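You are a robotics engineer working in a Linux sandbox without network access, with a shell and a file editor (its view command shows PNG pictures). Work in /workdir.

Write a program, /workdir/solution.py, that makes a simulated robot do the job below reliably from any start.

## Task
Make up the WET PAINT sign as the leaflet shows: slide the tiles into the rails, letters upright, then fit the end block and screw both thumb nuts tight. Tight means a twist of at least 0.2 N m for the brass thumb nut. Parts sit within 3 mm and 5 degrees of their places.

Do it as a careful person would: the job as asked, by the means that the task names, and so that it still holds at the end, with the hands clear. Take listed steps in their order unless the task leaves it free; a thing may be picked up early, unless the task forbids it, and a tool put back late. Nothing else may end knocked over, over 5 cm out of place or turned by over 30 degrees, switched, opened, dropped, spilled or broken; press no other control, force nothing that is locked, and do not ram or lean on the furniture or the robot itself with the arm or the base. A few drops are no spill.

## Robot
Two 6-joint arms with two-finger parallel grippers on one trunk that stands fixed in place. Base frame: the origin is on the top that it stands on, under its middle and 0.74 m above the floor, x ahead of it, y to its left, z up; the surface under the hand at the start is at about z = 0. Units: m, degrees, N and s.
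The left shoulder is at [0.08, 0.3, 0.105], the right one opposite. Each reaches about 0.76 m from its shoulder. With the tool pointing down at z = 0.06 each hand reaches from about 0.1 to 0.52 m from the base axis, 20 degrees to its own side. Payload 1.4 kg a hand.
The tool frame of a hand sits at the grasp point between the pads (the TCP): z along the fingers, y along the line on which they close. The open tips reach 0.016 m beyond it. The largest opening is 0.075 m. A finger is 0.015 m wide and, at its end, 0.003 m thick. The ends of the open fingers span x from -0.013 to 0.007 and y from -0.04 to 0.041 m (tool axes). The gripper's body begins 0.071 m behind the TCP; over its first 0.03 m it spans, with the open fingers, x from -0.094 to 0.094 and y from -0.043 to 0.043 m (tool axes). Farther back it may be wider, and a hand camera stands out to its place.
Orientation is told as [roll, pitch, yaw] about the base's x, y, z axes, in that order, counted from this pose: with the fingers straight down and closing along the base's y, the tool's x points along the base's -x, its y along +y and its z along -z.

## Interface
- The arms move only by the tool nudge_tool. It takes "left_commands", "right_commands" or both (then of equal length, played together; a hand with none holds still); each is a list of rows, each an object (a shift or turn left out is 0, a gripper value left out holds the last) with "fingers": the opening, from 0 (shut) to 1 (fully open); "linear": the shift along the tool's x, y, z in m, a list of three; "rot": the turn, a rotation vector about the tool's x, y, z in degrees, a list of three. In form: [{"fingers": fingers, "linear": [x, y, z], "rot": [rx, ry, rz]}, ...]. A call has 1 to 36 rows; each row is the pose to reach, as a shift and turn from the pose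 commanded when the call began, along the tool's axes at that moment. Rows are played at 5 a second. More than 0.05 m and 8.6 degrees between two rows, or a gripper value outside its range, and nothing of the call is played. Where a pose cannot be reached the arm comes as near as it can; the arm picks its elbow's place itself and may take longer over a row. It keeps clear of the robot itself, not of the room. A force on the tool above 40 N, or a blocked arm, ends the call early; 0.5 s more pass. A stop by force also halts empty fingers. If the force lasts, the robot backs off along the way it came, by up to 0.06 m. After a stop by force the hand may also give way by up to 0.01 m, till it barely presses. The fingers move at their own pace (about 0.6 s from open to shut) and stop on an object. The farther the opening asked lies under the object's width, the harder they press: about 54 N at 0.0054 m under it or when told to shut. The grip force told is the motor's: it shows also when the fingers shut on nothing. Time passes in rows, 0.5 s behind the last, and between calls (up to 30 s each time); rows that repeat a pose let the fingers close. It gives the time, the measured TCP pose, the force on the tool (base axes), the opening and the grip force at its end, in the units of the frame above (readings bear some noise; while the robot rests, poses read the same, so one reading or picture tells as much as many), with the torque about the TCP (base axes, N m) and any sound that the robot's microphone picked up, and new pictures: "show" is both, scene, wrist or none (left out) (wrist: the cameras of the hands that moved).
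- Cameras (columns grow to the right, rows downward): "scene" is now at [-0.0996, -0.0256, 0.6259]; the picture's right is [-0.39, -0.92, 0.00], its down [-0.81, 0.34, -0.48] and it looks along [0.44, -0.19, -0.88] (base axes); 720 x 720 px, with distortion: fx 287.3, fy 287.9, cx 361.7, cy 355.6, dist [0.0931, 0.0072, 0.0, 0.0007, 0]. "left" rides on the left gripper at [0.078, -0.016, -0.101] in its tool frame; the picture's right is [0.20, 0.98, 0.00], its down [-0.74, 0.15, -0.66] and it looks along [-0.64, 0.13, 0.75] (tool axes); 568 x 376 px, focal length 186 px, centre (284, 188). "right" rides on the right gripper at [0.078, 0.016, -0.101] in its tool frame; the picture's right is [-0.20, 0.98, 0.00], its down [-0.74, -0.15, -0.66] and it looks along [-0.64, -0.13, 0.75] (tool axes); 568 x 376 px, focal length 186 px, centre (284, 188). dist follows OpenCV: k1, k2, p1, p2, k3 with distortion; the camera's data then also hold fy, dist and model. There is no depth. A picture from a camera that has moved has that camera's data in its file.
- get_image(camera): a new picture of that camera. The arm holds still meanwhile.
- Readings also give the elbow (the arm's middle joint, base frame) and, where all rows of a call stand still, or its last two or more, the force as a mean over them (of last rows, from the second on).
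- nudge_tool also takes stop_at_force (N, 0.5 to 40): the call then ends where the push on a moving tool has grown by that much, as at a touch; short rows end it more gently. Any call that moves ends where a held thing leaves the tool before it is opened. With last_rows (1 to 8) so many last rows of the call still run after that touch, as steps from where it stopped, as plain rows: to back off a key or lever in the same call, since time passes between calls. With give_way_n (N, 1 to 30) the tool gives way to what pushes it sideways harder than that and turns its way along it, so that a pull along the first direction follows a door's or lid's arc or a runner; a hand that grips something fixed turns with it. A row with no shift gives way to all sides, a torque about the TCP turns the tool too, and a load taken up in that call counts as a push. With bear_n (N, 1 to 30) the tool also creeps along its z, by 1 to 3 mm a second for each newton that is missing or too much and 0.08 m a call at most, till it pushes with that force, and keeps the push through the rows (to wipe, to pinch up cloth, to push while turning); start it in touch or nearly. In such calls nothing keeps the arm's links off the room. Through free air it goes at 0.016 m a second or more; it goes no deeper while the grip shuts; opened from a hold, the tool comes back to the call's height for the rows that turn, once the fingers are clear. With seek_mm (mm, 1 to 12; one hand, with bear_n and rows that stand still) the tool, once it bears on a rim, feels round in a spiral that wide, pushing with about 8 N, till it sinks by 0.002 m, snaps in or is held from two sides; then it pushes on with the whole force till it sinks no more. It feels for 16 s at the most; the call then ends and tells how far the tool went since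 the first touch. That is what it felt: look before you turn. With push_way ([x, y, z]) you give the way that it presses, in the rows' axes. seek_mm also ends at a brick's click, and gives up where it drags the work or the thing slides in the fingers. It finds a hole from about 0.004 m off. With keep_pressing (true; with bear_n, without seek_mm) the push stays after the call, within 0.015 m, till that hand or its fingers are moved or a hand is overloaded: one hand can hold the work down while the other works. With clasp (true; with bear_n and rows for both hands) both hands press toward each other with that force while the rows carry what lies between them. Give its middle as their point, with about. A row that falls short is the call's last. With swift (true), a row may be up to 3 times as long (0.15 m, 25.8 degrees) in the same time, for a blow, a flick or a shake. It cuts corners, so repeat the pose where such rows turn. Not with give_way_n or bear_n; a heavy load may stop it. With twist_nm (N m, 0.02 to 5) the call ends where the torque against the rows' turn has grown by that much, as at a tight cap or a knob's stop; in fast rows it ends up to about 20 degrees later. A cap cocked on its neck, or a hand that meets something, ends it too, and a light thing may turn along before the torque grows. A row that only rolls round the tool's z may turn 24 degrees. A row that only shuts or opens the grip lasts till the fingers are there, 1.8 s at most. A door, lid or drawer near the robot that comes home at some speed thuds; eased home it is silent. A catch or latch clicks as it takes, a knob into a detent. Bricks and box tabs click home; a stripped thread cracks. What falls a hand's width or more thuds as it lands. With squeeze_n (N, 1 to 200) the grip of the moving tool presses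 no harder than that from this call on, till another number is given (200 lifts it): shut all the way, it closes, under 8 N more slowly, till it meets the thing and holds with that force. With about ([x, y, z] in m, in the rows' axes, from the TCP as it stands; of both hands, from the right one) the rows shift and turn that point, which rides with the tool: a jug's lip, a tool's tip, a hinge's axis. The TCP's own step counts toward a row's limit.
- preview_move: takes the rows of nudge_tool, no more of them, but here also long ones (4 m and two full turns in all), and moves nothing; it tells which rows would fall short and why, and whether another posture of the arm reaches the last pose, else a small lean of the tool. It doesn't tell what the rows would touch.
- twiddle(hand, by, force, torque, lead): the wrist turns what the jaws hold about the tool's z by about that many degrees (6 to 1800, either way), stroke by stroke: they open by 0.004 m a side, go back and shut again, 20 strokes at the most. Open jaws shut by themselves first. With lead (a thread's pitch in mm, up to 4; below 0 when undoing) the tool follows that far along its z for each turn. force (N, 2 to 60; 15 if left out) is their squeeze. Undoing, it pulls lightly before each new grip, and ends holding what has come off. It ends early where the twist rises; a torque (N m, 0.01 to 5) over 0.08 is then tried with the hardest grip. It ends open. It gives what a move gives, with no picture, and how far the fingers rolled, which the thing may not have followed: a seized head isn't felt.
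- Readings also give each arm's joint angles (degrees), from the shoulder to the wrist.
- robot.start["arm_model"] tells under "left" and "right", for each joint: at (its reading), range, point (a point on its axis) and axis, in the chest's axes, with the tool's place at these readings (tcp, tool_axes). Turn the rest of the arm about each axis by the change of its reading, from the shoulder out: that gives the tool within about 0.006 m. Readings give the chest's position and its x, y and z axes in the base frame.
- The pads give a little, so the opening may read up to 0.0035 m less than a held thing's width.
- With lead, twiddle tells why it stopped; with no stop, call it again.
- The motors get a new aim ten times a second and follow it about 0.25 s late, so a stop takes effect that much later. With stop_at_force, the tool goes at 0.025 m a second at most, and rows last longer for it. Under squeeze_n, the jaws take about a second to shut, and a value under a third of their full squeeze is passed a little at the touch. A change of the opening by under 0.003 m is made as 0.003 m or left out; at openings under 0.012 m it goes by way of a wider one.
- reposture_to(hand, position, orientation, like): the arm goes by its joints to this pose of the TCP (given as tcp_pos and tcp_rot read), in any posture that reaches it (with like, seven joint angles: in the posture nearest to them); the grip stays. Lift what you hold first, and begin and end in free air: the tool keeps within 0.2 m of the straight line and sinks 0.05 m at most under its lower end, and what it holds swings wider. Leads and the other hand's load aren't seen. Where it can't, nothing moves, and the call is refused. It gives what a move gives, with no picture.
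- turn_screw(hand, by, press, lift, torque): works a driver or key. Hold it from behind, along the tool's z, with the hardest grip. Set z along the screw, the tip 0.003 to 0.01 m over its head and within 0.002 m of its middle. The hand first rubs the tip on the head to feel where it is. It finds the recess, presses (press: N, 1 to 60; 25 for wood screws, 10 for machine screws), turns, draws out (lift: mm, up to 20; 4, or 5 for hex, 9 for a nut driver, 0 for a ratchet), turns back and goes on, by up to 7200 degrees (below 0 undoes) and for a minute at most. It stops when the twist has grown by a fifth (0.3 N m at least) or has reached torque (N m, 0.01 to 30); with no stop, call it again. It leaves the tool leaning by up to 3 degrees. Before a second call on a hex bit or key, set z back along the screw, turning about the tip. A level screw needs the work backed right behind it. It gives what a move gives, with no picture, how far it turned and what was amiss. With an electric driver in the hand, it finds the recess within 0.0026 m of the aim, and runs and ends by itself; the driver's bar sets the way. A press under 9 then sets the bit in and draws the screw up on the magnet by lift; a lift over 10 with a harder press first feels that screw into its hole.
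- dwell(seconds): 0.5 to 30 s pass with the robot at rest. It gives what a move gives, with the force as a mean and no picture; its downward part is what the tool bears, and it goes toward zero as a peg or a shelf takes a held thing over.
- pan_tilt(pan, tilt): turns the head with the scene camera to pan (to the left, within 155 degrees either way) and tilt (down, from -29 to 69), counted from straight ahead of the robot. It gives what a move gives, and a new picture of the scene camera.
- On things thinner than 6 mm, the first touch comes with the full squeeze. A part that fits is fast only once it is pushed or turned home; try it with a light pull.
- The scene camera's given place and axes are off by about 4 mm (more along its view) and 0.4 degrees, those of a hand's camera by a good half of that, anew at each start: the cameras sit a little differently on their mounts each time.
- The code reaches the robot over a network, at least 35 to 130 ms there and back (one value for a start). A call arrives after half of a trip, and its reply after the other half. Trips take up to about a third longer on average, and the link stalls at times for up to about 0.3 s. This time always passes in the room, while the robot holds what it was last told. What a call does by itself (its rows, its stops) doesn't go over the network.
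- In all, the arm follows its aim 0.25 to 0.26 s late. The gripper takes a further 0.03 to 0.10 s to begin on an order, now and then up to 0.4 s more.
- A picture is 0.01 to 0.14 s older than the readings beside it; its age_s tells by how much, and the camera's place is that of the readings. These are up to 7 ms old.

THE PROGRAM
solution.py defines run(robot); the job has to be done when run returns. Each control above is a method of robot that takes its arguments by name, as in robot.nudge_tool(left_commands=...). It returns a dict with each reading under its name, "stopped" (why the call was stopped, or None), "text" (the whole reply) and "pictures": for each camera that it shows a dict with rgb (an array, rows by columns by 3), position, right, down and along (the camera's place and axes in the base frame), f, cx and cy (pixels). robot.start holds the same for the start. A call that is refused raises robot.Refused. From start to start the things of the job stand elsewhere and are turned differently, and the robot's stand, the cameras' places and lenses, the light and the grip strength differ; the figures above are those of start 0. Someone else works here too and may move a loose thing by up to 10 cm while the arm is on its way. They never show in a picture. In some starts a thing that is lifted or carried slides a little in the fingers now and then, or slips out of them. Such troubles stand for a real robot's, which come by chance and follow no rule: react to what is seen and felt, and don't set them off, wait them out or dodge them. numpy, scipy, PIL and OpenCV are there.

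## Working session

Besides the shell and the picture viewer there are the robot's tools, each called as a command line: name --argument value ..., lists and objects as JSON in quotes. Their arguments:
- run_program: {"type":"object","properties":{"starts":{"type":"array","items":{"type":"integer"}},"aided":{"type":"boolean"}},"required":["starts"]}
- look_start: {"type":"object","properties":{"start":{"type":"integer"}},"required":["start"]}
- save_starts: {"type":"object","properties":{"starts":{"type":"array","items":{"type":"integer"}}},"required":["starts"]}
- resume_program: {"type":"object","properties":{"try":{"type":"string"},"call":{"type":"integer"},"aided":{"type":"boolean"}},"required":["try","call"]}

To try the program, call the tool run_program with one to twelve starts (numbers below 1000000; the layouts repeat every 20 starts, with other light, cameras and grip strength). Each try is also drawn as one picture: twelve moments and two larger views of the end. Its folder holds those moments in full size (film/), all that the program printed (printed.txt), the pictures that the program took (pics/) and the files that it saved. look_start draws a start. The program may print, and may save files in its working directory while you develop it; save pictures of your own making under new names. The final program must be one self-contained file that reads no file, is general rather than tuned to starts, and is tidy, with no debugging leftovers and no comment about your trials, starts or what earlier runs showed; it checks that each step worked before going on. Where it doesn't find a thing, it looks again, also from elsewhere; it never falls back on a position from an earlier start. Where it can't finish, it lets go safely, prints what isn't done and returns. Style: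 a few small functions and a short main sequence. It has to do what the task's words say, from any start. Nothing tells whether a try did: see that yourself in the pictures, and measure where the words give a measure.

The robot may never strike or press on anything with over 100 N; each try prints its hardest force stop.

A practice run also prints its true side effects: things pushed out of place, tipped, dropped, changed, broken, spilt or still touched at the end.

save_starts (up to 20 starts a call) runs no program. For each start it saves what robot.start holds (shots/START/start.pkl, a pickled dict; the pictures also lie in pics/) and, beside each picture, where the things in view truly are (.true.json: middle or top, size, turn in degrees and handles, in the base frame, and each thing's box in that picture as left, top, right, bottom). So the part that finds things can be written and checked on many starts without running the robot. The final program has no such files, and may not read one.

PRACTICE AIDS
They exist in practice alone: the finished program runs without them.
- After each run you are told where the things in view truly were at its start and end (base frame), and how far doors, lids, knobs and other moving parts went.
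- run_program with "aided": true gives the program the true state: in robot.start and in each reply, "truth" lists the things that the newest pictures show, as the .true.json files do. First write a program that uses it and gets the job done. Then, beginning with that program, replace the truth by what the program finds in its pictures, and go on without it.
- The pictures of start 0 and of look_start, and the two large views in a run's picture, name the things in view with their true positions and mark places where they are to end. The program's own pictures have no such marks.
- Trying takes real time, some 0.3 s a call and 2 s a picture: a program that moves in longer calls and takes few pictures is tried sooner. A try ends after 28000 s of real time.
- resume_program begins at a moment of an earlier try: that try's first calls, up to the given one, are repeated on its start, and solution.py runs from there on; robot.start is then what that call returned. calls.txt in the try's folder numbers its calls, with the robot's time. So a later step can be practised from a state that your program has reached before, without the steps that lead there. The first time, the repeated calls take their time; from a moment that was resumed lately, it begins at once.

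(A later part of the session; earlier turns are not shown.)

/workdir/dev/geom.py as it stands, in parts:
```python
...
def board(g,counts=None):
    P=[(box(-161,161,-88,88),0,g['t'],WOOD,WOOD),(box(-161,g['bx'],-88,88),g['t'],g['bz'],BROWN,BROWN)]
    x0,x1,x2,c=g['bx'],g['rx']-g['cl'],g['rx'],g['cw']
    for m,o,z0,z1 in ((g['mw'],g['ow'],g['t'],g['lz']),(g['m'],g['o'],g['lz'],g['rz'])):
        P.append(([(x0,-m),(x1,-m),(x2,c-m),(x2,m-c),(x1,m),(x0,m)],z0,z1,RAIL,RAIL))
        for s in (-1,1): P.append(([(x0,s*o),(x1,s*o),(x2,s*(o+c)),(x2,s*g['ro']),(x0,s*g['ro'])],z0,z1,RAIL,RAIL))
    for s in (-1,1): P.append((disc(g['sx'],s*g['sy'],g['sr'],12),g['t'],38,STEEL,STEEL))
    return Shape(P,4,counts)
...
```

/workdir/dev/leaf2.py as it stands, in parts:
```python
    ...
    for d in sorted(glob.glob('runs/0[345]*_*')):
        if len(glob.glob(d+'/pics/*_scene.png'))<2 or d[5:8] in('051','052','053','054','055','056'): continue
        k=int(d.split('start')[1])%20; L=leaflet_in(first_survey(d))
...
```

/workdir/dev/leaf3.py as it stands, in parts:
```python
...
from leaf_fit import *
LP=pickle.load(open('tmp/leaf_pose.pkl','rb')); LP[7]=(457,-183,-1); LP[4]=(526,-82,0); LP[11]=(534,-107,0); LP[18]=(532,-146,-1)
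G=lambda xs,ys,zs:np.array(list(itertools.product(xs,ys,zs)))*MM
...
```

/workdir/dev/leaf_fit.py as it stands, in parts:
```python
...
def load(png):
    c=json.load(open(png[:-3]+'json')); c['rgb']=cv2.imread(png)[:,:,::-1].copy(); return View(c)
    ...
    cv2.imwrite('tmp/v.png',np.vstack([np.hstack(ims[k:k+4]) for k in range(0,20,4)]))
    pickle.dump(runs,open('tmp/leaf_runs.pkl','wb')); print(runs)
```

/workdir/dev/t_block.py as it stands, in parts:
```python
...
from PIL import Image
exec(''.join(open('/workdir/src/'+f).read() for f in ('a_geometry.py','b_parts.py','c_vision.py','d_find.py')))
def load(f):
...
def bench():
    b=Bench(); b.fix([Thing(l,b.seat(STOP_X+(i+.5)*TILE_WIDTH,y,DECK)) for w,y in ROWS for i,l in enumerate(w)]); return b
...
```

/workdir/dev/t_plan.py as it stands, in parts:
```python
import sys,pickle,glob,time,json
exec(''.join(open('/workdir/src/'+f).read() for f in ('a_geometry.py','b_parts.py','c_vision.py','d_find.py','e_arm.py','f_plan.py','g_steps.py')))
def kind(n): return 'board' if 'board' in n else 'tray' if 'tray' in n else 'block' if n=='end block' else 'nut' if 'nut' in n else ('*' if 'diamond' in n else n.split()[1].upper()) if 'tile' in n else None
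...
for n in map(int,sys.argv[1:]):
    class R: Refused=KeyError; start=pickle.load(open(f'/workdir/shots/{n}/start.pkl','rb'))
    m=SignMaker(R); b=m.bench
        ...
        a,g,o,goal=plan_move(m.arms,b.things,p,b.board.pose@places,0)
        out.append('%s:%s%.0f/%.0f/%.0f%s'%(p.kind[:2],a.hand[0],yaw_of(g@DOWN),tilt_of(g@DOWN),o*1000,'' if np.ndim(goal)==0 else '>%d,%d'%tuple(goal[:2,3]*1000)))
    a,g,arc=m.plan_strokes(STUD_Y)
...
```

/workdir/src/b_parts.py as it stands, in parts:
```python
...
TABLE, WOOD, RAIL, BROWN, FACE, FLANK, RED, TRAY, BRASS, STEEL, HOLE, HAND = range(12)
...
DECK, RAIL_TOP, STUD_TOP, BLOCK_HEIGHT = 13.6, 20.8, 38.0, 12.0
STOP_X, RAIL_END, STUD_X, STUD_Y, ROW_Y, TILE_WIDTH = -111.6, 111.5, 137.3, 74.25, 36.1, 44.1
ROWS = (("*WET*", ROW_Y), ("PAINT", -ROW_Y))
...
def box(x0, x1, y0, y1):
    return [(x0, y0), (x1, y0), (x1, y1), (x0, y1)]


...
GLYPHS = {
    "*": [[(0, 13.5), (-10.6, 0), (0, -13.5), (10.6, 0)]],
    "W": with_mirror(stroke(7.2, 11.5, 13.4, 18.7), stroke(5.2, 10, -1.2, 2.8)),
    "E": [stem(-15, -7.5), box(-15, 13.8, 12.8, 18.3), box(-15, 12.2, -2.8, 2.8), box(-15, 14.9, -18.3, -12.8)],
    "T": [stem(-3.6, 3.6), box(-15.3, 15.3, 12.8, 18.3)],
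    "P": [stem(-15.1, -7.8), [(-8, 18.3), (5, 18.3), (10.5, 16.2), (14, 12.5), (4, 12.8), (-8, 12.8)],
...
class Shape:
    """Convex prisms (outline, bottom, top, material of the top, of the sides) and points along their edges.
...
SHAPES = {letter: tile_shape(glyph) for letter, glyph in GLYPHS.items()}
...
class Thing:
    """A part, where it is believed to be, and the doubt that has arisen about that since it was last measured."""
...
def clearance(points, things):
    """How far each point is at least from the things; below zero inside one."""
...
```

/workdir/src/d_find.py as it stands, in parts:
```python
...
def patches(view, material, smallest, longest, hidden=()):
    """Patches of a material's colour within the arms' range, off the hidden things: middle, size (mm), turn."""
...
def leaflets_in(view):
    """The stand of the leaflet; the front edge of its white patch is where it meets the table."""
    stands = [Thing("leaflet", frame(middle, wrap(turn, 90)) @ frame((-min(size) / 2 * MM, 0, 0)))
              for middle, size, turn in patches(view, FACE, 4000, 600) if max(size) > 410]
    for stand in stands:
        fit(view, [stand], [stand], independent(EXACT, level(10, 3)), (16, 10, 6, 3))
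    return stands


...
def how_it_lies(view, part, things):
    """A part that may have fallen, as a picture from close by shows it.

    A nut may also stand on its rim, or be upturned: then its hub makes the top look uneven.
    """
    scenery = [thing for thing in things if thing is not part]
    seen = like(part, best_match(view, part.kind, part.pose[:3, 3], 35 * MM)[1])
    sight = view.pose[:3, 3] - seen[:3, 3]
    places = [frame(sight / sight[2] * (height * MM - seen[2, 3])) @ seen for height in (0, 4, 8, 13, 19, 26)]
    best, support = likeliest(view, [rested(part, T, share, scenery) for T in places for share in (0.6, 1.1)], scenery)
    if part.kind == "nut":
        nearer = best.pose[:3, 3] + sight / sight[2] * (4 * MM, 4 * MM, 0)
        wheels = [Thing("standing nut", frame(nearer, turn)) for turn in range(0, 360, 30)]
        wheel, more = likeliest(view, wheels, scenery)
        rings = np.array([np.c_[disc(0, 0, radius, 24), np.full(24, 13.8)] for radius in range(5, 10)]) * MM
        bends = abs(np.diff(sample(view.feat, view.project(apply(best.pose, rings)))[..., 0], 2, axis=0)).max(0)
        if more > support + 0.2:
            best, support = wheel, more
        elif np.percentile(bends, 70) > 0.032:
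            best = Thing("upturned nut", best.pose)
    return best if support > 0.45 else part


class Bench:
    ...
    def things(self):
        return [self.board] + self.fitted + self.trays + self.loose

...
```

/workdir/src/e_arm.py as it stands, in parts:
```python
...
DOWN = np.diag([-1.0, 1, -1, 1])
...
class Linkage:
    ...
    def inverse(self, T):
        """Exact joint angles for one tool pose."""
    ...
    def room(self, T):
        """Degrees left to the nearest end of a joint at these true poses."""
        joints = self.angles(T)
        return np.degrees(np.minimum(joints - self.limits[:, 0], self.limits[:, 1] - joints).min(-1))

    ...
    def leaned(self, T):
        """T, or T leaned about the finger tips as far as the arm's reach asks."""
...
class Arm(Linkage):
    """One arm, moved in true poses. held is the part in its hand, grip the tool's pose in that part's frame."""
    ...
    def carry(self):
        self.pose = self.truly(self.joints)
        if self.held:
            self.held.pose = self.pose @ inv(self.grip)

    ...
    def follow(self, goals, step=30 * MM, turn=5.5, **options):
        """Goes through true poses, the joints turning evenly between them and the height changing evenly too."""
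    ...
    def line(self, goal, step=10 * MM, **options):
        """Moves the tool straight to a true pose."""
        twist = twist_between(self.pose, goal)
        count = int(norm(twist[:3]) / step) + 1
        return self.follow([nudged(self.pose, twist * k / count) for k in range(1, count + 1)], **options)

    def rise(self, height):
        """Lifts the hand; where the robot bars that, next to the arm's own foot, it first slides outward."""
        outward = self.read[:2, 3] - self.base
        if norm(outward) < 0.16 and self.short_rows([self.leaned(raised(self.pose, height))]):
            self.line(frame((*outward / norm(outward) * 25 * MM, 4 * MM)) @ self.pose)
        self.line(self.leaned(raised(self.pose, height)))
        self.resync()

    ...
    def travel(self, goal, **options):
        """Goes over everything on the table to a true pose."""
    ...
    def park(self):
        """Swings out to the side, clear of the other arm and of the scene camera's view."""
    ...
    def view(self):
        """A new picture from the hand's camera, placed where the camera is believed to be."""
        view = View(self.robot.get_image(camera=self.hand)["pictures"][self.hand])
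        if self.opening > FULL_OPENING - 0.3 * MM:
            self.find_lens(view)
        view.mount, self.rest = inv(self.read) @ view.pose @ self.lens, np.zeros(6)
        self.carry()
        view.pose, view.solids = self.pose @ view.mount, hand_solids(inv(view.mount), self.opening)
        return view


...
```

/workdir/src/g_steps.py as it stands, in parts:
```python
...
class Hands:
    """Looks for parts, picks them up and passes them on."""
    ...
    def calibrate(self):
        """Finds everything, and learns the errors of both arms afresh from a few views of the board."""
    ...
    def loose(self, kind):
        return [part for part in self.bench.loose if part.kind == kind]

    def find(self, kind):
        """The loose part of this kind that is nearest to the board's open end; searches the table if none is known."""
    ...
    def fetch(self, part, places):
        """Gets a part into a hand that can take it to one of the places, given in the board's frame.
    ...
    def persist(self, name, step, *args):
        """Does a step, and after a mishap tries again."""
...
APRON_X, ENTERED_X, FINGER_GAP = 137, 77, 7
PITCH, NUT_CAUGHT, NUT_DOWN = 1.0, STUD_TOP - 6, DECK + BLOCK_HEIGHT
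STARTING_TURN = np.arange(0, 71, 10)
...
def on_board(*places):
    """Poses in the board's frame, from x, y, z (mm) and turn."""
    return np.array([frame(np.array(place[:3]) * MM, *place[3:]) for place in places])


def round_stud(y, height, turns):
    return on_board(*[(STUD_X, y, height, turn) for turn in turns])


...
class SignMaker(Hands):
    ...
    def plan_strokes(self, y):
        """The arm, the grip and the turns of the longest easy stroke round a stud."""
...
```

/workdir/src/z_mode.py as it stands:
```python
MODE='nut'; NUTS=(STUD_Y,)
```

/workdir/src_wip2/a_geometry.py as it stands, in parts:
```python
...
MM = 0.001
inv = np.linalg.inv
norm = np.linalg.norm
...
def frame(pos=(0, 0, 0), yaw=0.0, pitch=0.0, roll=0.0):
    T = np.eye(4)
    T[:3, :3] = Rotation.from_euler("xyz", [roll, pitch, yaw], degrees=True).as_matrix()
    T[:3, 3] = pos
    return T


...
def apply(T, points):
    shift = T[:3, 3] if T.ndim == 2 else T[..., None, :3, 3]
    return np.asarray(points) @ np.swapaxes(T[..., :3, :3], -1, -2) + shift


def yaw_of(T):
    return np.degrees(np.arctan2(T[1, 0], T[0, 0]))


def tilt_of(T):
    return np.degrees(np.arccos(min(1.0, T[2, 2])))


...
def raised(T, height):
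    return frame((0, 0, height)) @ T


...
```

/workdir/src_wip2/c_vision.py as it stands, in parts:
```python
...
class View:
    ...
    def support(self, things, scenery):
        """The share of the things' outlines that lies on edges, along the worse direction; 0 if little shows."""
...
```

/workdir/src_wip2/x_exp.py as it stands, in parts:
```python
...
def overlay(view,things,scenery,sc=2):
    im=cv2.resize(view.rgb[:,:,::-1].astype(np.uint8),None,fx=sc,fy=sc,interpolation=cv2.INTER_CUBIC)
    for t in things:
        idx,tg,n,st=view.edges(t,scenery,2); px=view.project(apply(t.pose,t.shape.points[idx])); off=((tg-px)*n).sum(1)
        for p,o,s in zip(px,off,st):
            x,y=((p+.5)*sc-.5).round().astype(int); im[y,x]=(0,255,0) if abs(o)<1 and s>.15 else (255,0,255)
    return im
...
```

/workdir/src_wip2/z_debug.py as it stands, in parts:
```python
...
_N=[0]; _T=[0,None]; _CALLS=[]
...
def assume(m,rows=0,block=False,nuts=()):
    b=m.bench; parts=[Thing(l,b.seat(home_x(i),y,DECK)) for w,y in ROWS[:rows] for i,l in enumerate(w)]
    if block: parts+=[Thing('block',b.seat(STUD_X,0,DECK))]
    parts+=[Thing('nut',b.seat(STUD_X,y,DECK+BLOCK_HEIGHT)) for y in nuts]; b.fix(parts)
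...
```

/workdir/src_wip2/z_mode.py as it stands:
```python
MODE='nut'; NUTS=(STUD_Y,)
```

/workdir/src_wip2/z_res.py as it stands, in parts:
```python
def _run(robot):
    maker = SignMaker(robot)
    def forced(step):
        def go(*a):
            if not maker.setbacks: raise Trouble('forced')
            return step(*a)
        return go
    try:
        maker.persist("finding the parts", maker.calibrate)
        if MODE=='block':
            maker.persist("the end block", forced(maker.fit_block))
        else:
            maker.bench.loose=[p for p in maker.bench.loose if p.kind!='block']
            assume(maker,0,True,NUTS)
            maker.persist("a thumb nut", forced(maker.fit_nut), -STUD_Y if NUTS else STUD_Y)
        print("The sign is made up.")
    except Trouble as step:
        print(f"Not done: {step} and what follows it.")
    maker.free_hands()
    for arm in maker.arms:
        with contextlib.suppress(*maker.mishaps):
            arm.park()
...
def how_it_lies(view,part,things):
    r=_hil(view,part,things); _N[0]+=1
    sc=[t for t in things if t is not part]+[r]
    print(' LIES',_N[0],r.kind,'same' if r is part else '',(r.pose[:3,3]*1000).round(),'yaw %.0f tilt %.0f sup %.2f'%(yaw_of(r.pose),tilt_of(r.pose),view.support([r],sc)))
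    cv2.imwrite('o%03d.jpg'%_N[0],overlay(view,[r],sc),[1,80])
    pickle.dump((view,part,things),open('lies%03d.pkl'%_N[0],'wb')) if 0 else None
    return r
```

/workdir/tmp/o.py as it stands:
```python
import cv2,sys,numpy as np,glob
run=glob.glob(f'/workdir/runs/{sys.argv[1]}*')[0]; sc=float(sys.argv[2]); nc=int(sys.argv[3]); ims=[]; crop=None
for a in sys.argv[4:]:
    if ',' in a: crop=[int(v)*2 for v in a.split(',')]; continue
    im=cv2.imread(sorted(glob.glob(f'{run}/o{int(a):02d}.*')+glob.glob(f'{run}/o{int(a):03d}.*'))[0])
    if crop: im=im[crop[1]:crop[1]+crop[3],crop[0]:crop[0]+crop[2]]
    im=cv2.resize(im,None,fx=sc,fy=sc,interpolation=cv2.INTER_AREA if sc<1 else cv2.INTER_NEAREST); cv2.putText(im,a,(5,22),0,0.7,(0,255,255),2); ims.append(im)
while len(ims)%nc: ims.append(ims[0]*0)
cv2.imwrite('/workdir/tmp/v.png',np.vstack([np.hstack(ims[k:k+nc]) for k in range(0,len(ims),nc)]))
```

```bash
cd /workdir && python3 - <<'E'
p='src/d_find.py'; s=open(p).read()
s=s.replace("patches(view, FACE, 4000, 600) if max(size) > 410]","patches(view, FACE, 4000, 600) if max(size) > 400 and middle[0] > 0.35]"); open(p,'w').write(s)
E
cat > dev/t_path.py <<'E'
import sys,pickle,glob,time,json
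src=sys.argv[1]
exec(''.join(open(f'/workdir/{src}/'+f).read() for f in ('a_geometry.py','b_parts.py','c_vision.py','d_find.py','e_arm.py','f_plan.py','g_steps.py')))
LEAF=Shape([([box(0,193,-210,210),box(134,136,-210,210)],0,265,FACE,FACE)],8); SHAPES.setdefault('leaflet',LEAF)
LP=pickle.load(open('tmp/leaf_pose.pkl','rb')); LP[7]=(457,-183,-1); LP[4]=(526,-82,0); LP[11]=(534,-107,0); LP[18]=(532,-146,-1)
runs=pickle.load(open('tmp/leaf_runs.pkl','rb'))
G=lambda xs,ys,zs:np.array(list(itertools.product(xs,ys,zs)))*MM
HANDPTS=np.vstack([G((-85,-44,0),(-45,0,45),(-71,-101)),G((-50,-20),(-65,65),(-65,)),G((94,),(-25,25),(-85,-115)),G((-13,7),(-41,41),(16,))])
LOG=[]; TAG=['']
def play(s,aims,opening=None,**o):
    for T in aims:
        c=clearance(apply(T,HANDPTS),L).min(); w='hand'
        if s.held:
            sz=s.held.shape.size; pts=apply(T@inv(s.grip),G((-1,0,1),(-1,-.5,0,.5,1),(0,2))*500*sz)
            h=clearance(pts,L).min()
            if h<c: c,w=h,'part'
            base=norm(pts[:,:2]-s.base,axis=1).min()
        else: base=1
        LOG.append((round(c*1000),TAG[0],s.hand[0],w,(T[:3,3]*1000).round().astype(int).tolist(),base,float(s.room(T))))
    s.read=s.aim=aims[-1]; s.joints=s.inverse(s.read); s.carry(); return False
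Arm.play=play; Arm.resync=lambda s:None; Arm.can=lambda s,p,o,m:True; Arm.fingers=lambda s,o:None; Arm.short_rows=lambda s,p:[]
Hands.look=lambda s,a,w=None:None
def pick(s,arm,part,grip,op):
    arm.travel(arm.leaned(raised(part.pose@grip,35*MM))); arm.line(part.pose@grip); arm.held,arm.grip=part,grip; arm.rise(15*MM)
Hands.pick=pick
for n in map(int,sys.argv[2:]):
    png=sorted(glob.glob(runs[n]+'/pics/*_scene.png'))[1]; c=json.load(open(png[:-3]+'json')); c['rgb']=cv2.imread(png)[:,:,::-1].copy()
    class R:
        Refused=KeyError; start=pickle.load(open(f'/workdir/shots/{n}/start.pkl','rb'))
        def pan_tilt(**k): return {'pictures':{'scene':c}}
    x,y,yaw=LP[n]; L=[Thing('leaflet',frame((x*MM,y*MM,0),yaw))]; LOG.clear(); t0=time.time()
    m=SignMaker(R); b=m.bench; TAG[0]='cal'; m.calibrate(); out=[]
    def move(p,places,tag):
        TAG[0]=tag; a,g,pl=m.fetch(p,places); a.travel(a.leaned(raised(b.board.pose@pl[0]@g,15*MM)))
        for T in pl: a.line(b.board.pose@T@g)
        a.held=None; a.rise(25*MM); b.loose.remove(p); out.append('%s%s%.0f'%(tag[:2],a.hand[0],tilt_of(g@DOWN)*np.sign((g@DOWN)[0,2]*(g@DOWN)[0,0]+(g@DOWN)[1,2]*(g@DOWN)[1,0] or 1)))
    for w,y in ROWS:
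        for l in w: move(m.find(l),on_board((APRON_X,y,DECK+15),(APRON_X,y,DECK),(77,y,DECK))[None],l)
    move(m.find('block'),np.array([on_board(*[(STUD_X,0,z,t) for z in (STUD_TOP,STUD_TOP+5,DECK)]) for t in (0,180)]),'block')
    for y in (STUD_Y,-STUD_Y):
        if m.loose('nut'): move(m.find('nut'),np.array([round_stud(y,STUD_TOP+3,t-STARTING_TURN) for t in range(0,360,30)]),'nut')
        TAG[0]='strokes'; a,g,arc=m.plan_strokes(y); a.travel(b.board.pose@round_stud(y,NUT_DOWN+18,arc)[0]@g); a.follow(b.board.pose@round_stud(y,NUT_DOWN,arc)@g); a.rise(25*MM); out.append('%s%.0f/%.0f'%(a.hand[0],np.ptp(arc),tilt_of(g@DOWN)))
    for a in m.arms: a.park()
    w=min(LOG); print(n,w[:5],'base %.0f room %.0f rows %d'%(min(l[5] for l in LOG)*1000,min(l[6] for l in LOG),len(LOG)),' '.join(out),'%.0fs'%(time.time()-t0),flush=True)
E
(python3 dev/t_path.py src $(seq 0 19) > tmp/p_new.txt 2>&1 &) ; python3 dev/t_path.py src_wip2 $(seq 0 19) > tmp/p_old.txt 2>&1; sleep 100; cat tmp/p_old.txt; echo; cat tmp/p_new.txt
```

```text
0 (2, 'block', 'r', 'part', [480, -456, 72]) base 253 room 3 rows 1870 *r0 Wr-8 Er0 Tr0 *r0 Pr0 Ar-8 Ir0 Nr0 Tr0 blr-8 nur0 r198/0 r198/0 14s
1 (15, 'block', 'r', 'part', [449, -388, 71]) base 197 room 2 rows 2144 *l-8 Wr0 El0 Tr8 *r0 Pl0 Ar0 Il0 Nl0 Tr0 blr-8 nur0 r198/0 r198/0 15s
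2 (69, 'block', 'r', 'part', [399, -470, 72]) base 68 room 4 rows 2177 *r0 Wr0 Er0 Tr0 *r0 Pr0 Ar0 Ir0 Nr0 Tr0 blr0 nur0 r198/0 nur0 r198/0 16s
3 (28, 'W', 'r', 'hand', [456, -192, 24]) base 119 room 4 rows 1918 *r8 Wr0 El0 Tr8 *l0 Pl0 Al0 Il0 Nl0 Tl0 blr0 nur0 r198/0 nur0 l198/8 15s
4 (-20, 'block', 'r', 'part', [483, -264, 72]) base 83 room 3 rows 2692 *l0 Wl0 El0 Tr0 *l0 Pl-16 Al-16 Il-16 Nl-16 Tl-16 blr-8 nur-8 r198/8 nur-24 l120/16 19s
5 (59, '*', 'l', 'hand', [431, 160, 25]) base 168 room 4 rows 2159 *r0 Wr-8 Er0 Tr0 *r0 Pr0 Ar-8 Ir0 Nr0 Tr0 blr-16 nur0 r198/0 nur0 r198/0 14s
6 (28, 'W', 'r', 'hand', [485, -396, 24]) base 162 room 4 rows 2159 *r0 Wr-8 Er0 Tr0 *r0 Pr0 Ar-8 Ir0 Nr0 Tr0 blr-8 nur0 r198/0 nur0 r198/0 15s
7 (2, 'A', 'r', 'hand', [430, -239, 70]) base 94 room 4 rows 2299 *l0 Wr0 El0 Tl0 *r0 Pl0 Al0 Il0 Nl0 Tl0 blr0 nur0 r198/8 nur0 r198/8 18s
8 (47, '*', 'l', 'hand', [433, 104, 25]) base 138 room 3 rows 2207 *l0 Wr0 El0 Tr0 *r0 Pl0 Ar0 Il0 Nl0 Tr0 blr0 nur0 r198/8 nur0 r198/8 15s
9 (35, 'I', 'l', 'hand', [472, 329, 70]) base 188 room 4 rows 2583 *l0 Wl0 El0 Tl0 *l0 Pl8 Al0 Il0 Nl8 Tl8 bll0 nul0 l198/0 nul-8 l198/8 17s
10 (14, 'block', 'r', 'part', [444, -243, 72]) base 127 room 3 rows 1970 *r-8 Wr-8 El0 Tr-8 *l0 Pl8 Ar0 Il8 Nl8 Tl8 blr-8 nul-8 l198/8 nur0 r198/0 12s
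11 (50, '*', 'l', 'hand', [441, 147, 24]) base 124 room 4 rows 2108 *r0 Wr0 Er0 Tr0 *r0 Pr0 Ar0 Ir0 Nr0 Tr0 blr0 nur0 r198/0 nur0 r198/0 13s
12 (56, '*', 'l', 'hand', [442, 87, 24]) base 149 room 2 rows 1911 *r0 Wr0 Er0 Tr0 *r0 Pr0 Ar0 Ir0 Nr0 Tr0 blr0 nur0 r198/0 r198/0 13s
13 (37, 'W', 'r', 'hand', [448, -356, 24]) base 128 room 4 rows 2122 *r0 Wr0 Er0 Tr0 *r0 Pr0 Ar0 Ir0 Nr0 Tr0 blr0 nur0 r198/0 nur0 r198/0 14s
14 (50, '*', 'l', 'hand', [407, 135, 25]) base 121 room 3 rows 2007 *r0 Wr0 Er0 Tr0 *r0 Pr0 Ar-8 Ir0 Nr0 Tr0 blr-8 nur0 r198/0 nur0 r198/0 14s
15 (29, 'W', 'r', 'hand', [468, -392, 24]) base 95 room 3 rows 2179 *r0 Wr0 Er0 Tr0 *r0 Pr0 Ar0 Ir0 Nr0 Tr0 blr0 nur0 r198/0 nur0 r198/0 16s
16 (24, 'I', 'l', 'hand', [465, 246, 70]) base 157 room 4 rows 2835 *l0 Wl0 El0 Tl0 *l0 Pl8 Al0 Il0 Nl0 Tl0 bll0 nul0 l198/0 nur-16 l198/0 20s
17 (44, 'W', 'r', 'hand', [457, -304, 25]) base 87 room 4 rows 2234 *r0 Wr0 El0 Tr0 *l0 Pl0 Ar0 Il0 Nl0 Tl0 blr0 nur0 r198/8 nur8 r198/8 18s
18 (75, '*', 'l', 'part', [427, 145, 32]) base 134 room 4 rows 2182 *l-8 Wr0 El-8 Tl-8 *r0 Pl0 Ar0 Il0 Nl0 Tr0 blr0 nur0 r198/0 nur0 r198/8 16s
19 (26, 'block', 'r', 'part', [427, -270, 72]) base 172 room 3 rows 1883 *r0 Wr0 El0 Tr0 *l0 Pl8 Ar0 Ir0 Nl8 Tl8 blr0 nur-8 r198/8 nur0 r198/0 12s

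0 (47, 'strokes', 'r', 'hand', [441, -197, 47]) base 169 room 3 rows 2129 *r0 Wr-8 Er0 Tr0 *r0 Pr0 Ar-8 Ir0 Nr0 Tr0 blr-8 nur0 r198/0 r198/0 14s
1 (43, 'W', 'r', 'hand', [449, -455, 24]) base 137 room 2 rows 2386 *l-8 Wr0 El0 Tr8 *r0 Pl0 Ar0 Il0 Nl0 Tr0 blr-8 nur0 r198/0 r198/0 16s
2 (84, 'A', 'r', 'hand', [413, -522, 24]) base 68 room 4 rows 2314 *r0 Wr0 Er0 Tr0 *r0 Pr0 Ar0 Ir0 Nr0 Tr0 blr0 nur0 r198/0 nur0 r198/0 18s
3 (28, 'W', 'r', 'hand', [456, -192, 24]) base 117 room 4 rows 2022 *r8 Wr0 El0 Tr8 *l0 Pl0 Al0 Il0 Nl0 Tl0 blr0 nur0 r198/0 nur0 l198/8 16s
4 (30, 'strokes', 'l', 'hand', [466, 30, 46]) base 83 room 3 rows 3005 *l0 Wl0 El0 Tr0 *l0 Pl-16 Al-16 Il-16 Nl-16 Tl-16 blr-8 nur-8 r198/8 nur-24 l120/16 21s
5 (59, '*', 'l', 'hand', [431, 160, 25]) base 162 room 4 rows 2269 *r0 Wr-8 Er0 Tr0 *r0 Pr0 Ar-8 Ir0 Nr0 Tr0 blr-16 nur0 r198/0 nur0 r198/0 16s
6 (28, 'W', 'r', 'hand', [485, -396, 24]) base 140 room 4 rows 2316 *r0 Wr-8 Er0 Tr0 *r0 Pr0 Ar-8 Ir0 Nr0 Tr0 blr-8 nur0 r198/0 nur0 r198/0 15s
7 (33, 'W', 'r', 'hand', [377, -375, 25]) base 94 room 4 rows 2335 *l0 Wr0 El0 Tl0 *r0 Pl0 Al0 Il0 Nl0 Tl0 blr0 nur0 r198/8 nur0 r198/8 21s
8 (47, '*', 'l', 'hand', [433, 104, 25]) base 116 room 3 rows 2282 *l0 Wr0 El0 Tr0 *r0 Pl0 Ar0 Il0 Nl0 Tr0 blr0 nur0 r198/8 nur0 r198/8 16s
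9 (40, 'W', 'r', 'hand', [465, -189, 24]) base 116 room 4 rows 2911 *l0 Wl0 El0 Tl0 *l0 Pl8 Al0 Il0 Nl8 Tl8 bll0 nul0 l198/0 nul-8 l198/8 19s
10 (60, 'W', 'r', 'hand', [430, -278, 24]) base 127 room 3 rows 2186 *r-8 Wr-8 El0 Tr-8 *l0 Pl8 Ar0 Il8 Nl8 Tl8 blr-8 nul-8 l198/8 nur0 r198/0 13s
11 (50, '*', 'l', 'hand', [441, 147, 24]) base 116 room 4 rows 2183 *r0 Wr0 Er0 Tr0 *r0 Pr0 Ar0 Ir0 Nr0 Tr0 blr0 nur0 r198/0 nur0 r198/0 15s
12 (56, '*', 'l', 'hand', [442, 87, 24]) base 116 room 2 rows 2059 *r0 Wr0 Er0 Tr0 *r0 Pr0 Ar0 Ir0 Nr0 Tr0 blr0 nur0 r198/0 r198/0 14s
13 (37, 'W', 'r', 'hand', [448, -356, 24]) base 116 room 4 rows 2268 *r0 Wr0 Er0 Tr0 *r0 Pr0 Ar0 Ir0 Nr0 Tr0 blr0 nur0 r198/0 nur0 r198/0 16s
14 (50, '*', 'l', 'hand', [407, 135, 25]) base 121 room 3 rows 2158 *r0 Wr0 Er0 Tr0 *r0 Pr0 Ar-8 Ir0 Nr0 Tr0 blr-8 nur0 r198/0 nur0 r198/0 15s
15 (29, 'W', 'r', 'hand', [468, -392, 24]) base 95 room 3 rows 2342 *r0 Wr0 Er0 Tr0 *r0 Pr0 Ar0 Ir0 Nr0 Tr0 blr0 nur0 r198/0 nur0 r198/0 19s
16 (63, 'W', 'r', 'hand', [406, -219, 24]) base 116 room 4 rows 3219 *l0 Wl0 El0 Tl0 *l0 Pl8 Al0 Il0 Nl0 Tl0 bll0 nul0 l198/0 nur-16 l198/0 22s
17 (44, 'W', 'r', 'hand', [457, -304, 25]) base 87 room 4 rows 2329 *r0 Wr0 El0 Tr0 *l0 Pl0 Ar0 Il0 Nl0 Tl0 blr0 nur0 r198/8 nur8 r198/8 21s
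18 (75, '*', 'l', 'part', [427, 145, 32]) base 125 room 4 rows 2262 *l-8 Wr0 El-8 Tl-8 *r0 Pl0 Ar0 Il0 Nl0 Tr0 blr0 nur0 r198/0 nur0 r198/8 15s
19 (42, 'W', 'r', 'hand', [434, -296, 24]) base 121 room 3 rows 2127 *r0 Wr0 El0 Tr0 *l0 Pl8 Ar0 Ir0 Nl8 Tl8 blr0 nur-8 r198/8 nur0 r198/0 13s
```

```bash
cd /workdir && grep -n -A2 "DROP nut" runs/057_start561/out.txt | cut -c1-150; grep -n "pan_tilt" runs/057_start561/calls.txt | cut -c1-60 | head -12
cat > src/z_lies.py <<'E'
_hil=how_it_lies
def how_it_lies(view,part,things):
    _N[0]+=1
    pickle.dump(dict(view={k:(v.astype(np.uint8) if k=='rgb' else v) for k,v in vars(view).items() if k!='feat'},part=things.index(part),things=[(t.kind,t.pose,t.shape.prisms if t.kind=='board' else None) for t in things]),open('lies%03d.pkl'%_N[0],'wb'))
    r=_hil(view,part,things)
    sc=[t for t in things if t is not part]+[r]
    print(' LIES',_N[0],r.kind,'same' if r is part else '',(r.pose[:3,3]*1000).round(),'yaw %.0f tilt %.0f sup %.2f'%(yaw_of(r.pose),tilt_of(r.pose),view.support([r],sc)))
    cv2.imwrite('o%03d.jpg'%_N[0],overlay(view,[r],sc),[1,80])
    return r
E
python3 - <<'E'
s=open('/workdir/src/z_res.py').read(); s=s[:s.index('_hil=')].replace('assume(maker,0,True,NUTS)','maker.bench.loose=[p for p in maker.bench.loose if p.kind not in GLYPHS or not FULL]; assume(maker,FULL,True,NUTS)'); open('/workdir/src/z_res.py','w').write(s)
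E
python3 tmp/o.py 057_start561 0.9 3 150,60,250,190 97 104 107 116 121 126
```

```text
141: DROP nut [ 333. -379.   49.] on board [-162.1   44.4   49.    79.7]
142-a thumb nut: dropped on purpose
143- S95 board[302, -213, 0]:0.89 tray:0.77 tray:0.70 nut[339, -391, 0]:0.59
7:7 16.2 s pan_tilt
171:171 320.5 s pan_tilt
527:527 891.5 s pan_tilt
610:610 1011.2 s pan_tilt
651:651 1083.2 s pan_tilt
666:666 1118.5 s pan_tilt
681:681 1154.0 s pan_tilt
725:725 1265.5 s pan_tilt
751:751 1319.0 s pan_tilt
```

View /workdir/tmp/v.png

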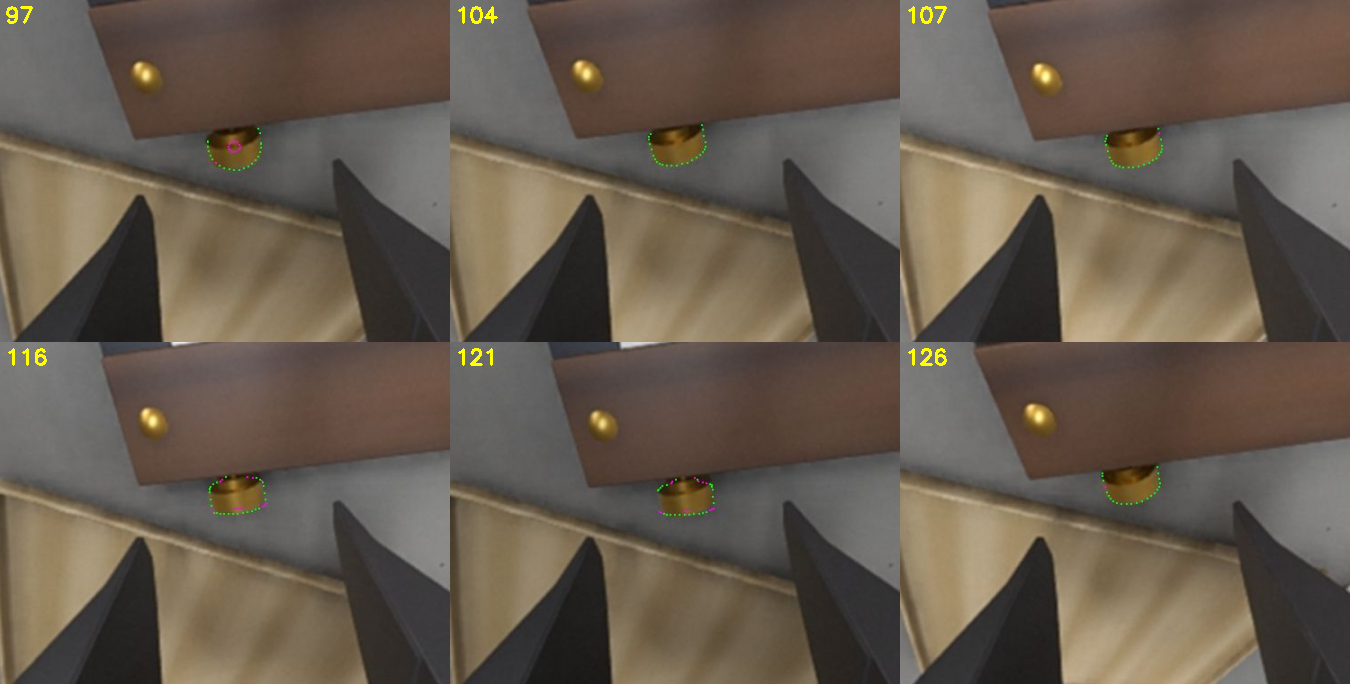

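```bash
cd /workdir && python3 - <<'E'
p='src/d_find.py'; s=open(p).read()
a='''        nearer = best.pose[:3, 3] + sight / sight[2] * (4 * MM, 4 * MM, 0)
'''
b='''        ground = 0 if tilt_of(best.pose) > 20 else best.pose[2, 3]
        nearer = seen[:3, 3] + sight / sight[2] * (ground - seen[2, 3] + np.array([4 * MM, 4 * MM, 0]))
'''
assert a in s; open(p,'w').write(s.replace(a,b))
E
echo "MODE='nut'; NUTS=(); FULL=2" > src/z_mode.py; ./mk.sh z_debug.py z_res.py z_lies.py z_mode.py; sed -n 604,610p runs/057_start561/calls.txt | cut -c1-80
```

```text
1786 solution.py
604 1000.3 s nudge_tool
605 1001.5 s nudge_tool
606 1002.2 s reposture_to
607 1007.8 s nudge_tool
608 1009.4 s nudge_tool
609 1010.1 s reposture_to
610 1011.2 s pan_tilt
```

resume_program --try "057_start561" --call 609

```text
start 561: the program ran to its end; ended at 1034 s after 13 calls; force stops 0; side effects: none; picture: runs/058_start561/film.png
truly, at the start (base frame, m): railed sign board middle [0.308, -0.21, 0.019], turned 116.0 degrees; diamond tile middle [0.452, 0.074, 0.011], turned -91.0 degrees; letter w tile middle [0.451, -0.458, 0.011], turned -90.0 degrees; letter e tile middle [0.368, 0.166, 0.011], turned -91.0 degrees; letter t tile middle [0.28, 0.077, 0.011], turned -91.0 degrees; diamond tile middle [0.365, -0.534, 0.011], turned -90.0 degrees; letter p tile middle [0.282, 0.167, 0.011], turned -91.0 degrees; letter a tile middle [0.451, -0.533, 0.011], turned -90.0 degrees; letter i tile middle [0.454, 0.164, 0.011], turned -91.0 degrees; letter n tile middle [0.366, 0.076, 0.011], turned -91.0 degrees; letter t tile middle [0.365, -0.459, 0.011], turned -90.0 degrees; end block middle [0.395, -0.611, 0.01], turned -90.0 degrees; brass thumb nut middle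 [0.299, -0.514, 0.011], turned -6.0 degrees; brass thumb nut middle [0.123, -0.431, 0.007], turned 46.0 degrees; end block tray middle [0.365, -0.537, 0.007], turned -90.0 degrees; tile tray middle [0.367, 0.121, 0.007], turned -91.0 degrees
truly, at the end (base frame, m): railed sign board middle [0.308, -0.21, 0.019], turned 116.0 degrees; diamond tile middle [0.315, -0.306, 0.021], turned 116.0 degrees; letter w tile middle [0.296, -0.267, 0.021], turned 116.0 degrees; letter e tile middle [0.276, -0.227, 0.021], turned 116.0 degrees; letter t tile middle [0.257, -0.188, 0.021], turned 116.0 degrees; diamond tile middle [0.237, -0.148, 0.021], turned 116.0 degrees; letter p tile middle [0.379, -0.274, 0.021], turned 116.0 degrees; letter a tile middle [0.36, -0.235, 0.021], turned 116.0 degrees; letter i tile middle [0.341, -0.195, 0.021], turned 116.0 degrees; letter n tile middle [0.322, -0.156, 0.021], turned 116.0 degrees; letter t tile middle [0.302, -0.116, 0.021], turned 116.0 degrees; end block middle [0.248, -0.087, 0.02], turned -63.0 degrees; brass thumb nut middle [0.344, -0.385, 0.014], turned 27.0 degrees; end block tray middle [0.365, -0.537, 0.007], turned -90.0 degrees; orange t-shirt middle [0.297, -0.84, 0.035], its own corners (two of the hem, then the upper outer ends) [[0.216, -0.835, 0.002], [0.292, -0.817, 0.001], [0.313, -0.938, 0.001], [0.236, -0.767, 0.003]], the middle of its top edge [0.389, -0.893, 0.002], 17% lying open
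```

```bash
cd /workdir && for r in 058; do echo "### $r"; sed -n '/forced/,$p' runs/$r*/out.txt | grep -v "^ L[0-9]* c[0-9]* . \[.*>board\|effort\|stroke tw" | cut -c1-190 | head -50; done
```

```text
### 058
```

```bash
cd /workdir && cat runs/058*/out.txt | cut -c1-150 | head -8
python3 - <<'E'
s=open('/workdir/src/z_res.py').read()
s=s.replace('''        maker.persist("finding the parts", maker.calibrate)
''','''        if FULL: assume(maker,FULL,True,NUTS); maker.bench.board.pose=frame(yaw=YAW)
        maker.persist("finding the parts", maker.calibrate)
''').replace('''            maker.bench.loose=[p for p in maker.bench.loose if p.kind not in GLYPHS or not FULL]; assume(maker,FULL,True,NUTS)''','''            if not FULL: assume(maker,FULL,True,NUTS)''')
open('/workdir/src/z_res.py','w').write(s)
E
echo "MODE='nut'; NUTS=(); FULL=2; YAW=116" > src/z_mode.py; ./mk.sh z_debug.py z_res.py z_lies.py z_mode.py
```

```text
== finding the parts t=0 call [0]
 S1 board[0, 0, 0]:0.00
finding the parts: the board is not to be seen
 S2 board[0, 0, 0]:0.00
finding the parts: the board is not to be seen
 S3 board[0, 0, 0]:0.00
finding the parts: the board is not to be seen
 S4 board[0, 0, 0]:0.00
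1787 solution.py
```

resume_program --try "057_start561" --call 609

```text
start 561: the program ran to its end; ended at 1572 s after 256 calls; force stops 0; side effects: none; picture: runs/059_start561/film.png
truly, at the start (base frame, m): railed sign board middle [0.308, -0.21, 0.019], turned 116.0 degrees; diamond tile middle [0.452, 0.074, 0.011], turned -91.0 degrees; letter w tile middle [0.451, -0.458, 0.011], turned -90.0 degrees; letter e tile middle [0.368, 0.166, 0.011], turned -91.0 degrees; letter t tile middle [0.28, 0.077, 0.011], turned -91.0 degrees; diamond tile middle [0.365, -0.534, 0.011], turned -90.0 degrees; letter p tile middle [0.282, 0.167, 0.011], turned -91.0 degrees; letter a tile middle [0.451, -0.533, 0.011], turned -90.0 degrees; letter i tile middle [0.454, 0.164, 0.011], turned -91.0 degrees; letter n tile middle [0.366, 0.076, 0.011], turned -91.0 degrees; letter t tile middle [0.365, -0.459, 0.011], turned -90.0 degrees; end block middle [0.395, -0.611, 0.01], turned -90.0 degrees; brass thumb nut middle [0.299, -0.514, 0.011], turned -6.0 degrees; brass thumb nut middle [0.123, -0.431, 0.007], turned 46.0 degrees; end block tray middle [0.365, -0.537, 0.007], turned -90.0 degrees; tile tray middle [0.367, 0.121, 0.007], turned -91.0 degrees
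truly, at the end (base frame, m): railed sign board middle [0.309, -0.209, 0.019], turned 116.0 degrees; diamond tile middle [0.315, -0.305, 0.021], turned 116.0 degrees; letter w tile middle [0.296, -0.265, 0.021], turned 116.0 degrees; letter e tile middle [0.277, -0.226, 0.021], turned 116.0 degrees; letter t tile middle [0.258, -0.186, 0.021], turned 116.0 degrees; diamond tile middle [0.239, -0.146, 0.021], turned 116.0 degrees; letter p tile middle [0.38, -0.274, 0.021], turned 116.0 degrees; letter a tile middle [0.361, -0.234, 0.021], turned 116.0 degrees; letter i tile middle [0.342, -0.195, 0.021], turned 116.0 degrees; letter n tile middle [0.323, -0.155, 0.021], turned 116.0 degrees; letter t tile middle [0.304, -0.115, 0.021], turned 116.0 degrees; end block middle [0.25, -0.086, 0.02], turned -64.0 degrees; brass thumb nut middle [0.183, -0.118, 0.033], turned -141.0 degrees; brass thumb nut middle [0.123, -0.431, 0.007], turned 46.0 degrees; end block tray middle [0.365, -0.537, 0.007], turned -90.0 degrees; orange t-shirt middle [0.297, -0.84, 0.035], its own corners (two of the hem, then the upper outer ends) [[0.216, -0.835, 0.002], [0.292, -0.817, 0.001], [0.313, -0.938, 0.001], [0.236, -0.767, 0.003]], the middle of its top edge [0.389, -0.893, 0.002], 17% lying open
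```

```bash
cd /workdir && for r in 059; do echo "### $r"; sed -n '/forced/,$p' runs/$r*/out.txt | grep -v "^ L[0-9]* c[0-9]* . \[.*>board\|effort\|stroke tw" | cut -c1-190 | head -50; done
```

```text
### 059
a thumb nut: forced
 S8 board[302, -214, 0]:0.88 tray:0.80 tray:0.70 nut[341, -391, 0]:0.60
 plan nut [ 341. -391.   -0.] right turn 120 lean 0 op 42 7 calls 6
 L9 c36 r [-2.3 -0.4  2.   0.1 -0.2 -0.1] board:0.53
 LIES 10 standing nut  [ 341. -390.   -1.] yaw -153 tilt 0 sup 0.93
 L11 c40 r [ 0.6 -0.1 -0.2  0.1  0.2  0.2] >standing nut:0.92
 L12 c42 r [-0.1  0.2  0.4 -0.1 -0.1 -0. ] >standing nut:0.86
 L13 c52 r [-3.8 -4.4  3.1 -0.2 -0.6 -0. ] board:0.50 held [ 0.7 -2.8 -0.4 -0.3 -0.  -0.6] 0.64
a thumb nut: the nut had fallen over
 S14 board[303, -213, 0]:0.90 tray:0.88 tray:0.68 nut[406, -60, 0]:0.71
 plan nut [406. -60.  -0.] right turn -150 lean 0 op 42 3 calls 6
 L15 c73 r [ 1.   2.  -0.5 -0.1  0.3  0.2] 
 LIES 16 nut  [408. -60.   0.] yaw -180 tilt 0 sup 0.75
 plan nut [408. -60.   0.] right turn -150 lean 0 op 42 3 calls 6
 L17 c81 r [-1.1  0.4 -0.5 -0.1  0.1  0.1] >nut:0.71
 L18 c83 r [-0.2  0.4  0.2  0.1 -0.1  0. ] >nut:0.88
   settle left [ 1.5  2.   1.   0.3 -0.6  0.2] 4
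   !! call 94 ['stopped in row 2 (right hand): the held thing left the tool; the commanded pose is now the measured one']
a thumb nut: a part slipped out of the right hand
 S19 board[303, -213, 0]:0.89 tray:0.81 tray:0.46 nut[406, -59, 0]:0.71
 plan nut [406. -59.  -0.] right turn 150 lean 0 op 42 4 calls 6
 L20 c111 r [-0.1 -1.1  0.4 -0.1 -0.  -0.1] 
 LIES 21 nut  [409. -58.  -1.] yaw 180 tilt 1 sup 0.70
 plan nut [409. -58.  -1.] right turn 150 lean 0 op 42 4 calls 6
 L22 c119 r [-0.2  0.  -0.1 -0.   0.1  0. ] >nut:0.71
 L23 c121 r [-0.2  0.1 -0.   0.2  0.1  0. ] >nut:0.71
 L27 c145 r [ 0.  -0.1 -0.2  0.   0.1 -0.2]  held [ 1.1  1.1 -0.   0.  -0.  -0. ] 0.62 @[137.5  74.7  32.1  50.5] @[137.5  74.7  32.1  50.5]
 strokes right lean 0 [  30. -168.]
  wring 0.43/0.08
  wring 0.47/0.08
 L40 c249 r [ 0.  -0.2 -0.1 -0.1 -0.   0.2] >nut:0.86 @[136.9  74.   25.9   0.2]
The sign is made up.
END t=1572 calls 256 real 329
```

```bash
cd /workdir && ./mk.sh z_debug.py z_lies.py && rm -rf src_wip2 && cp -r src src_wip2
```

```text
1762 solution.py
```

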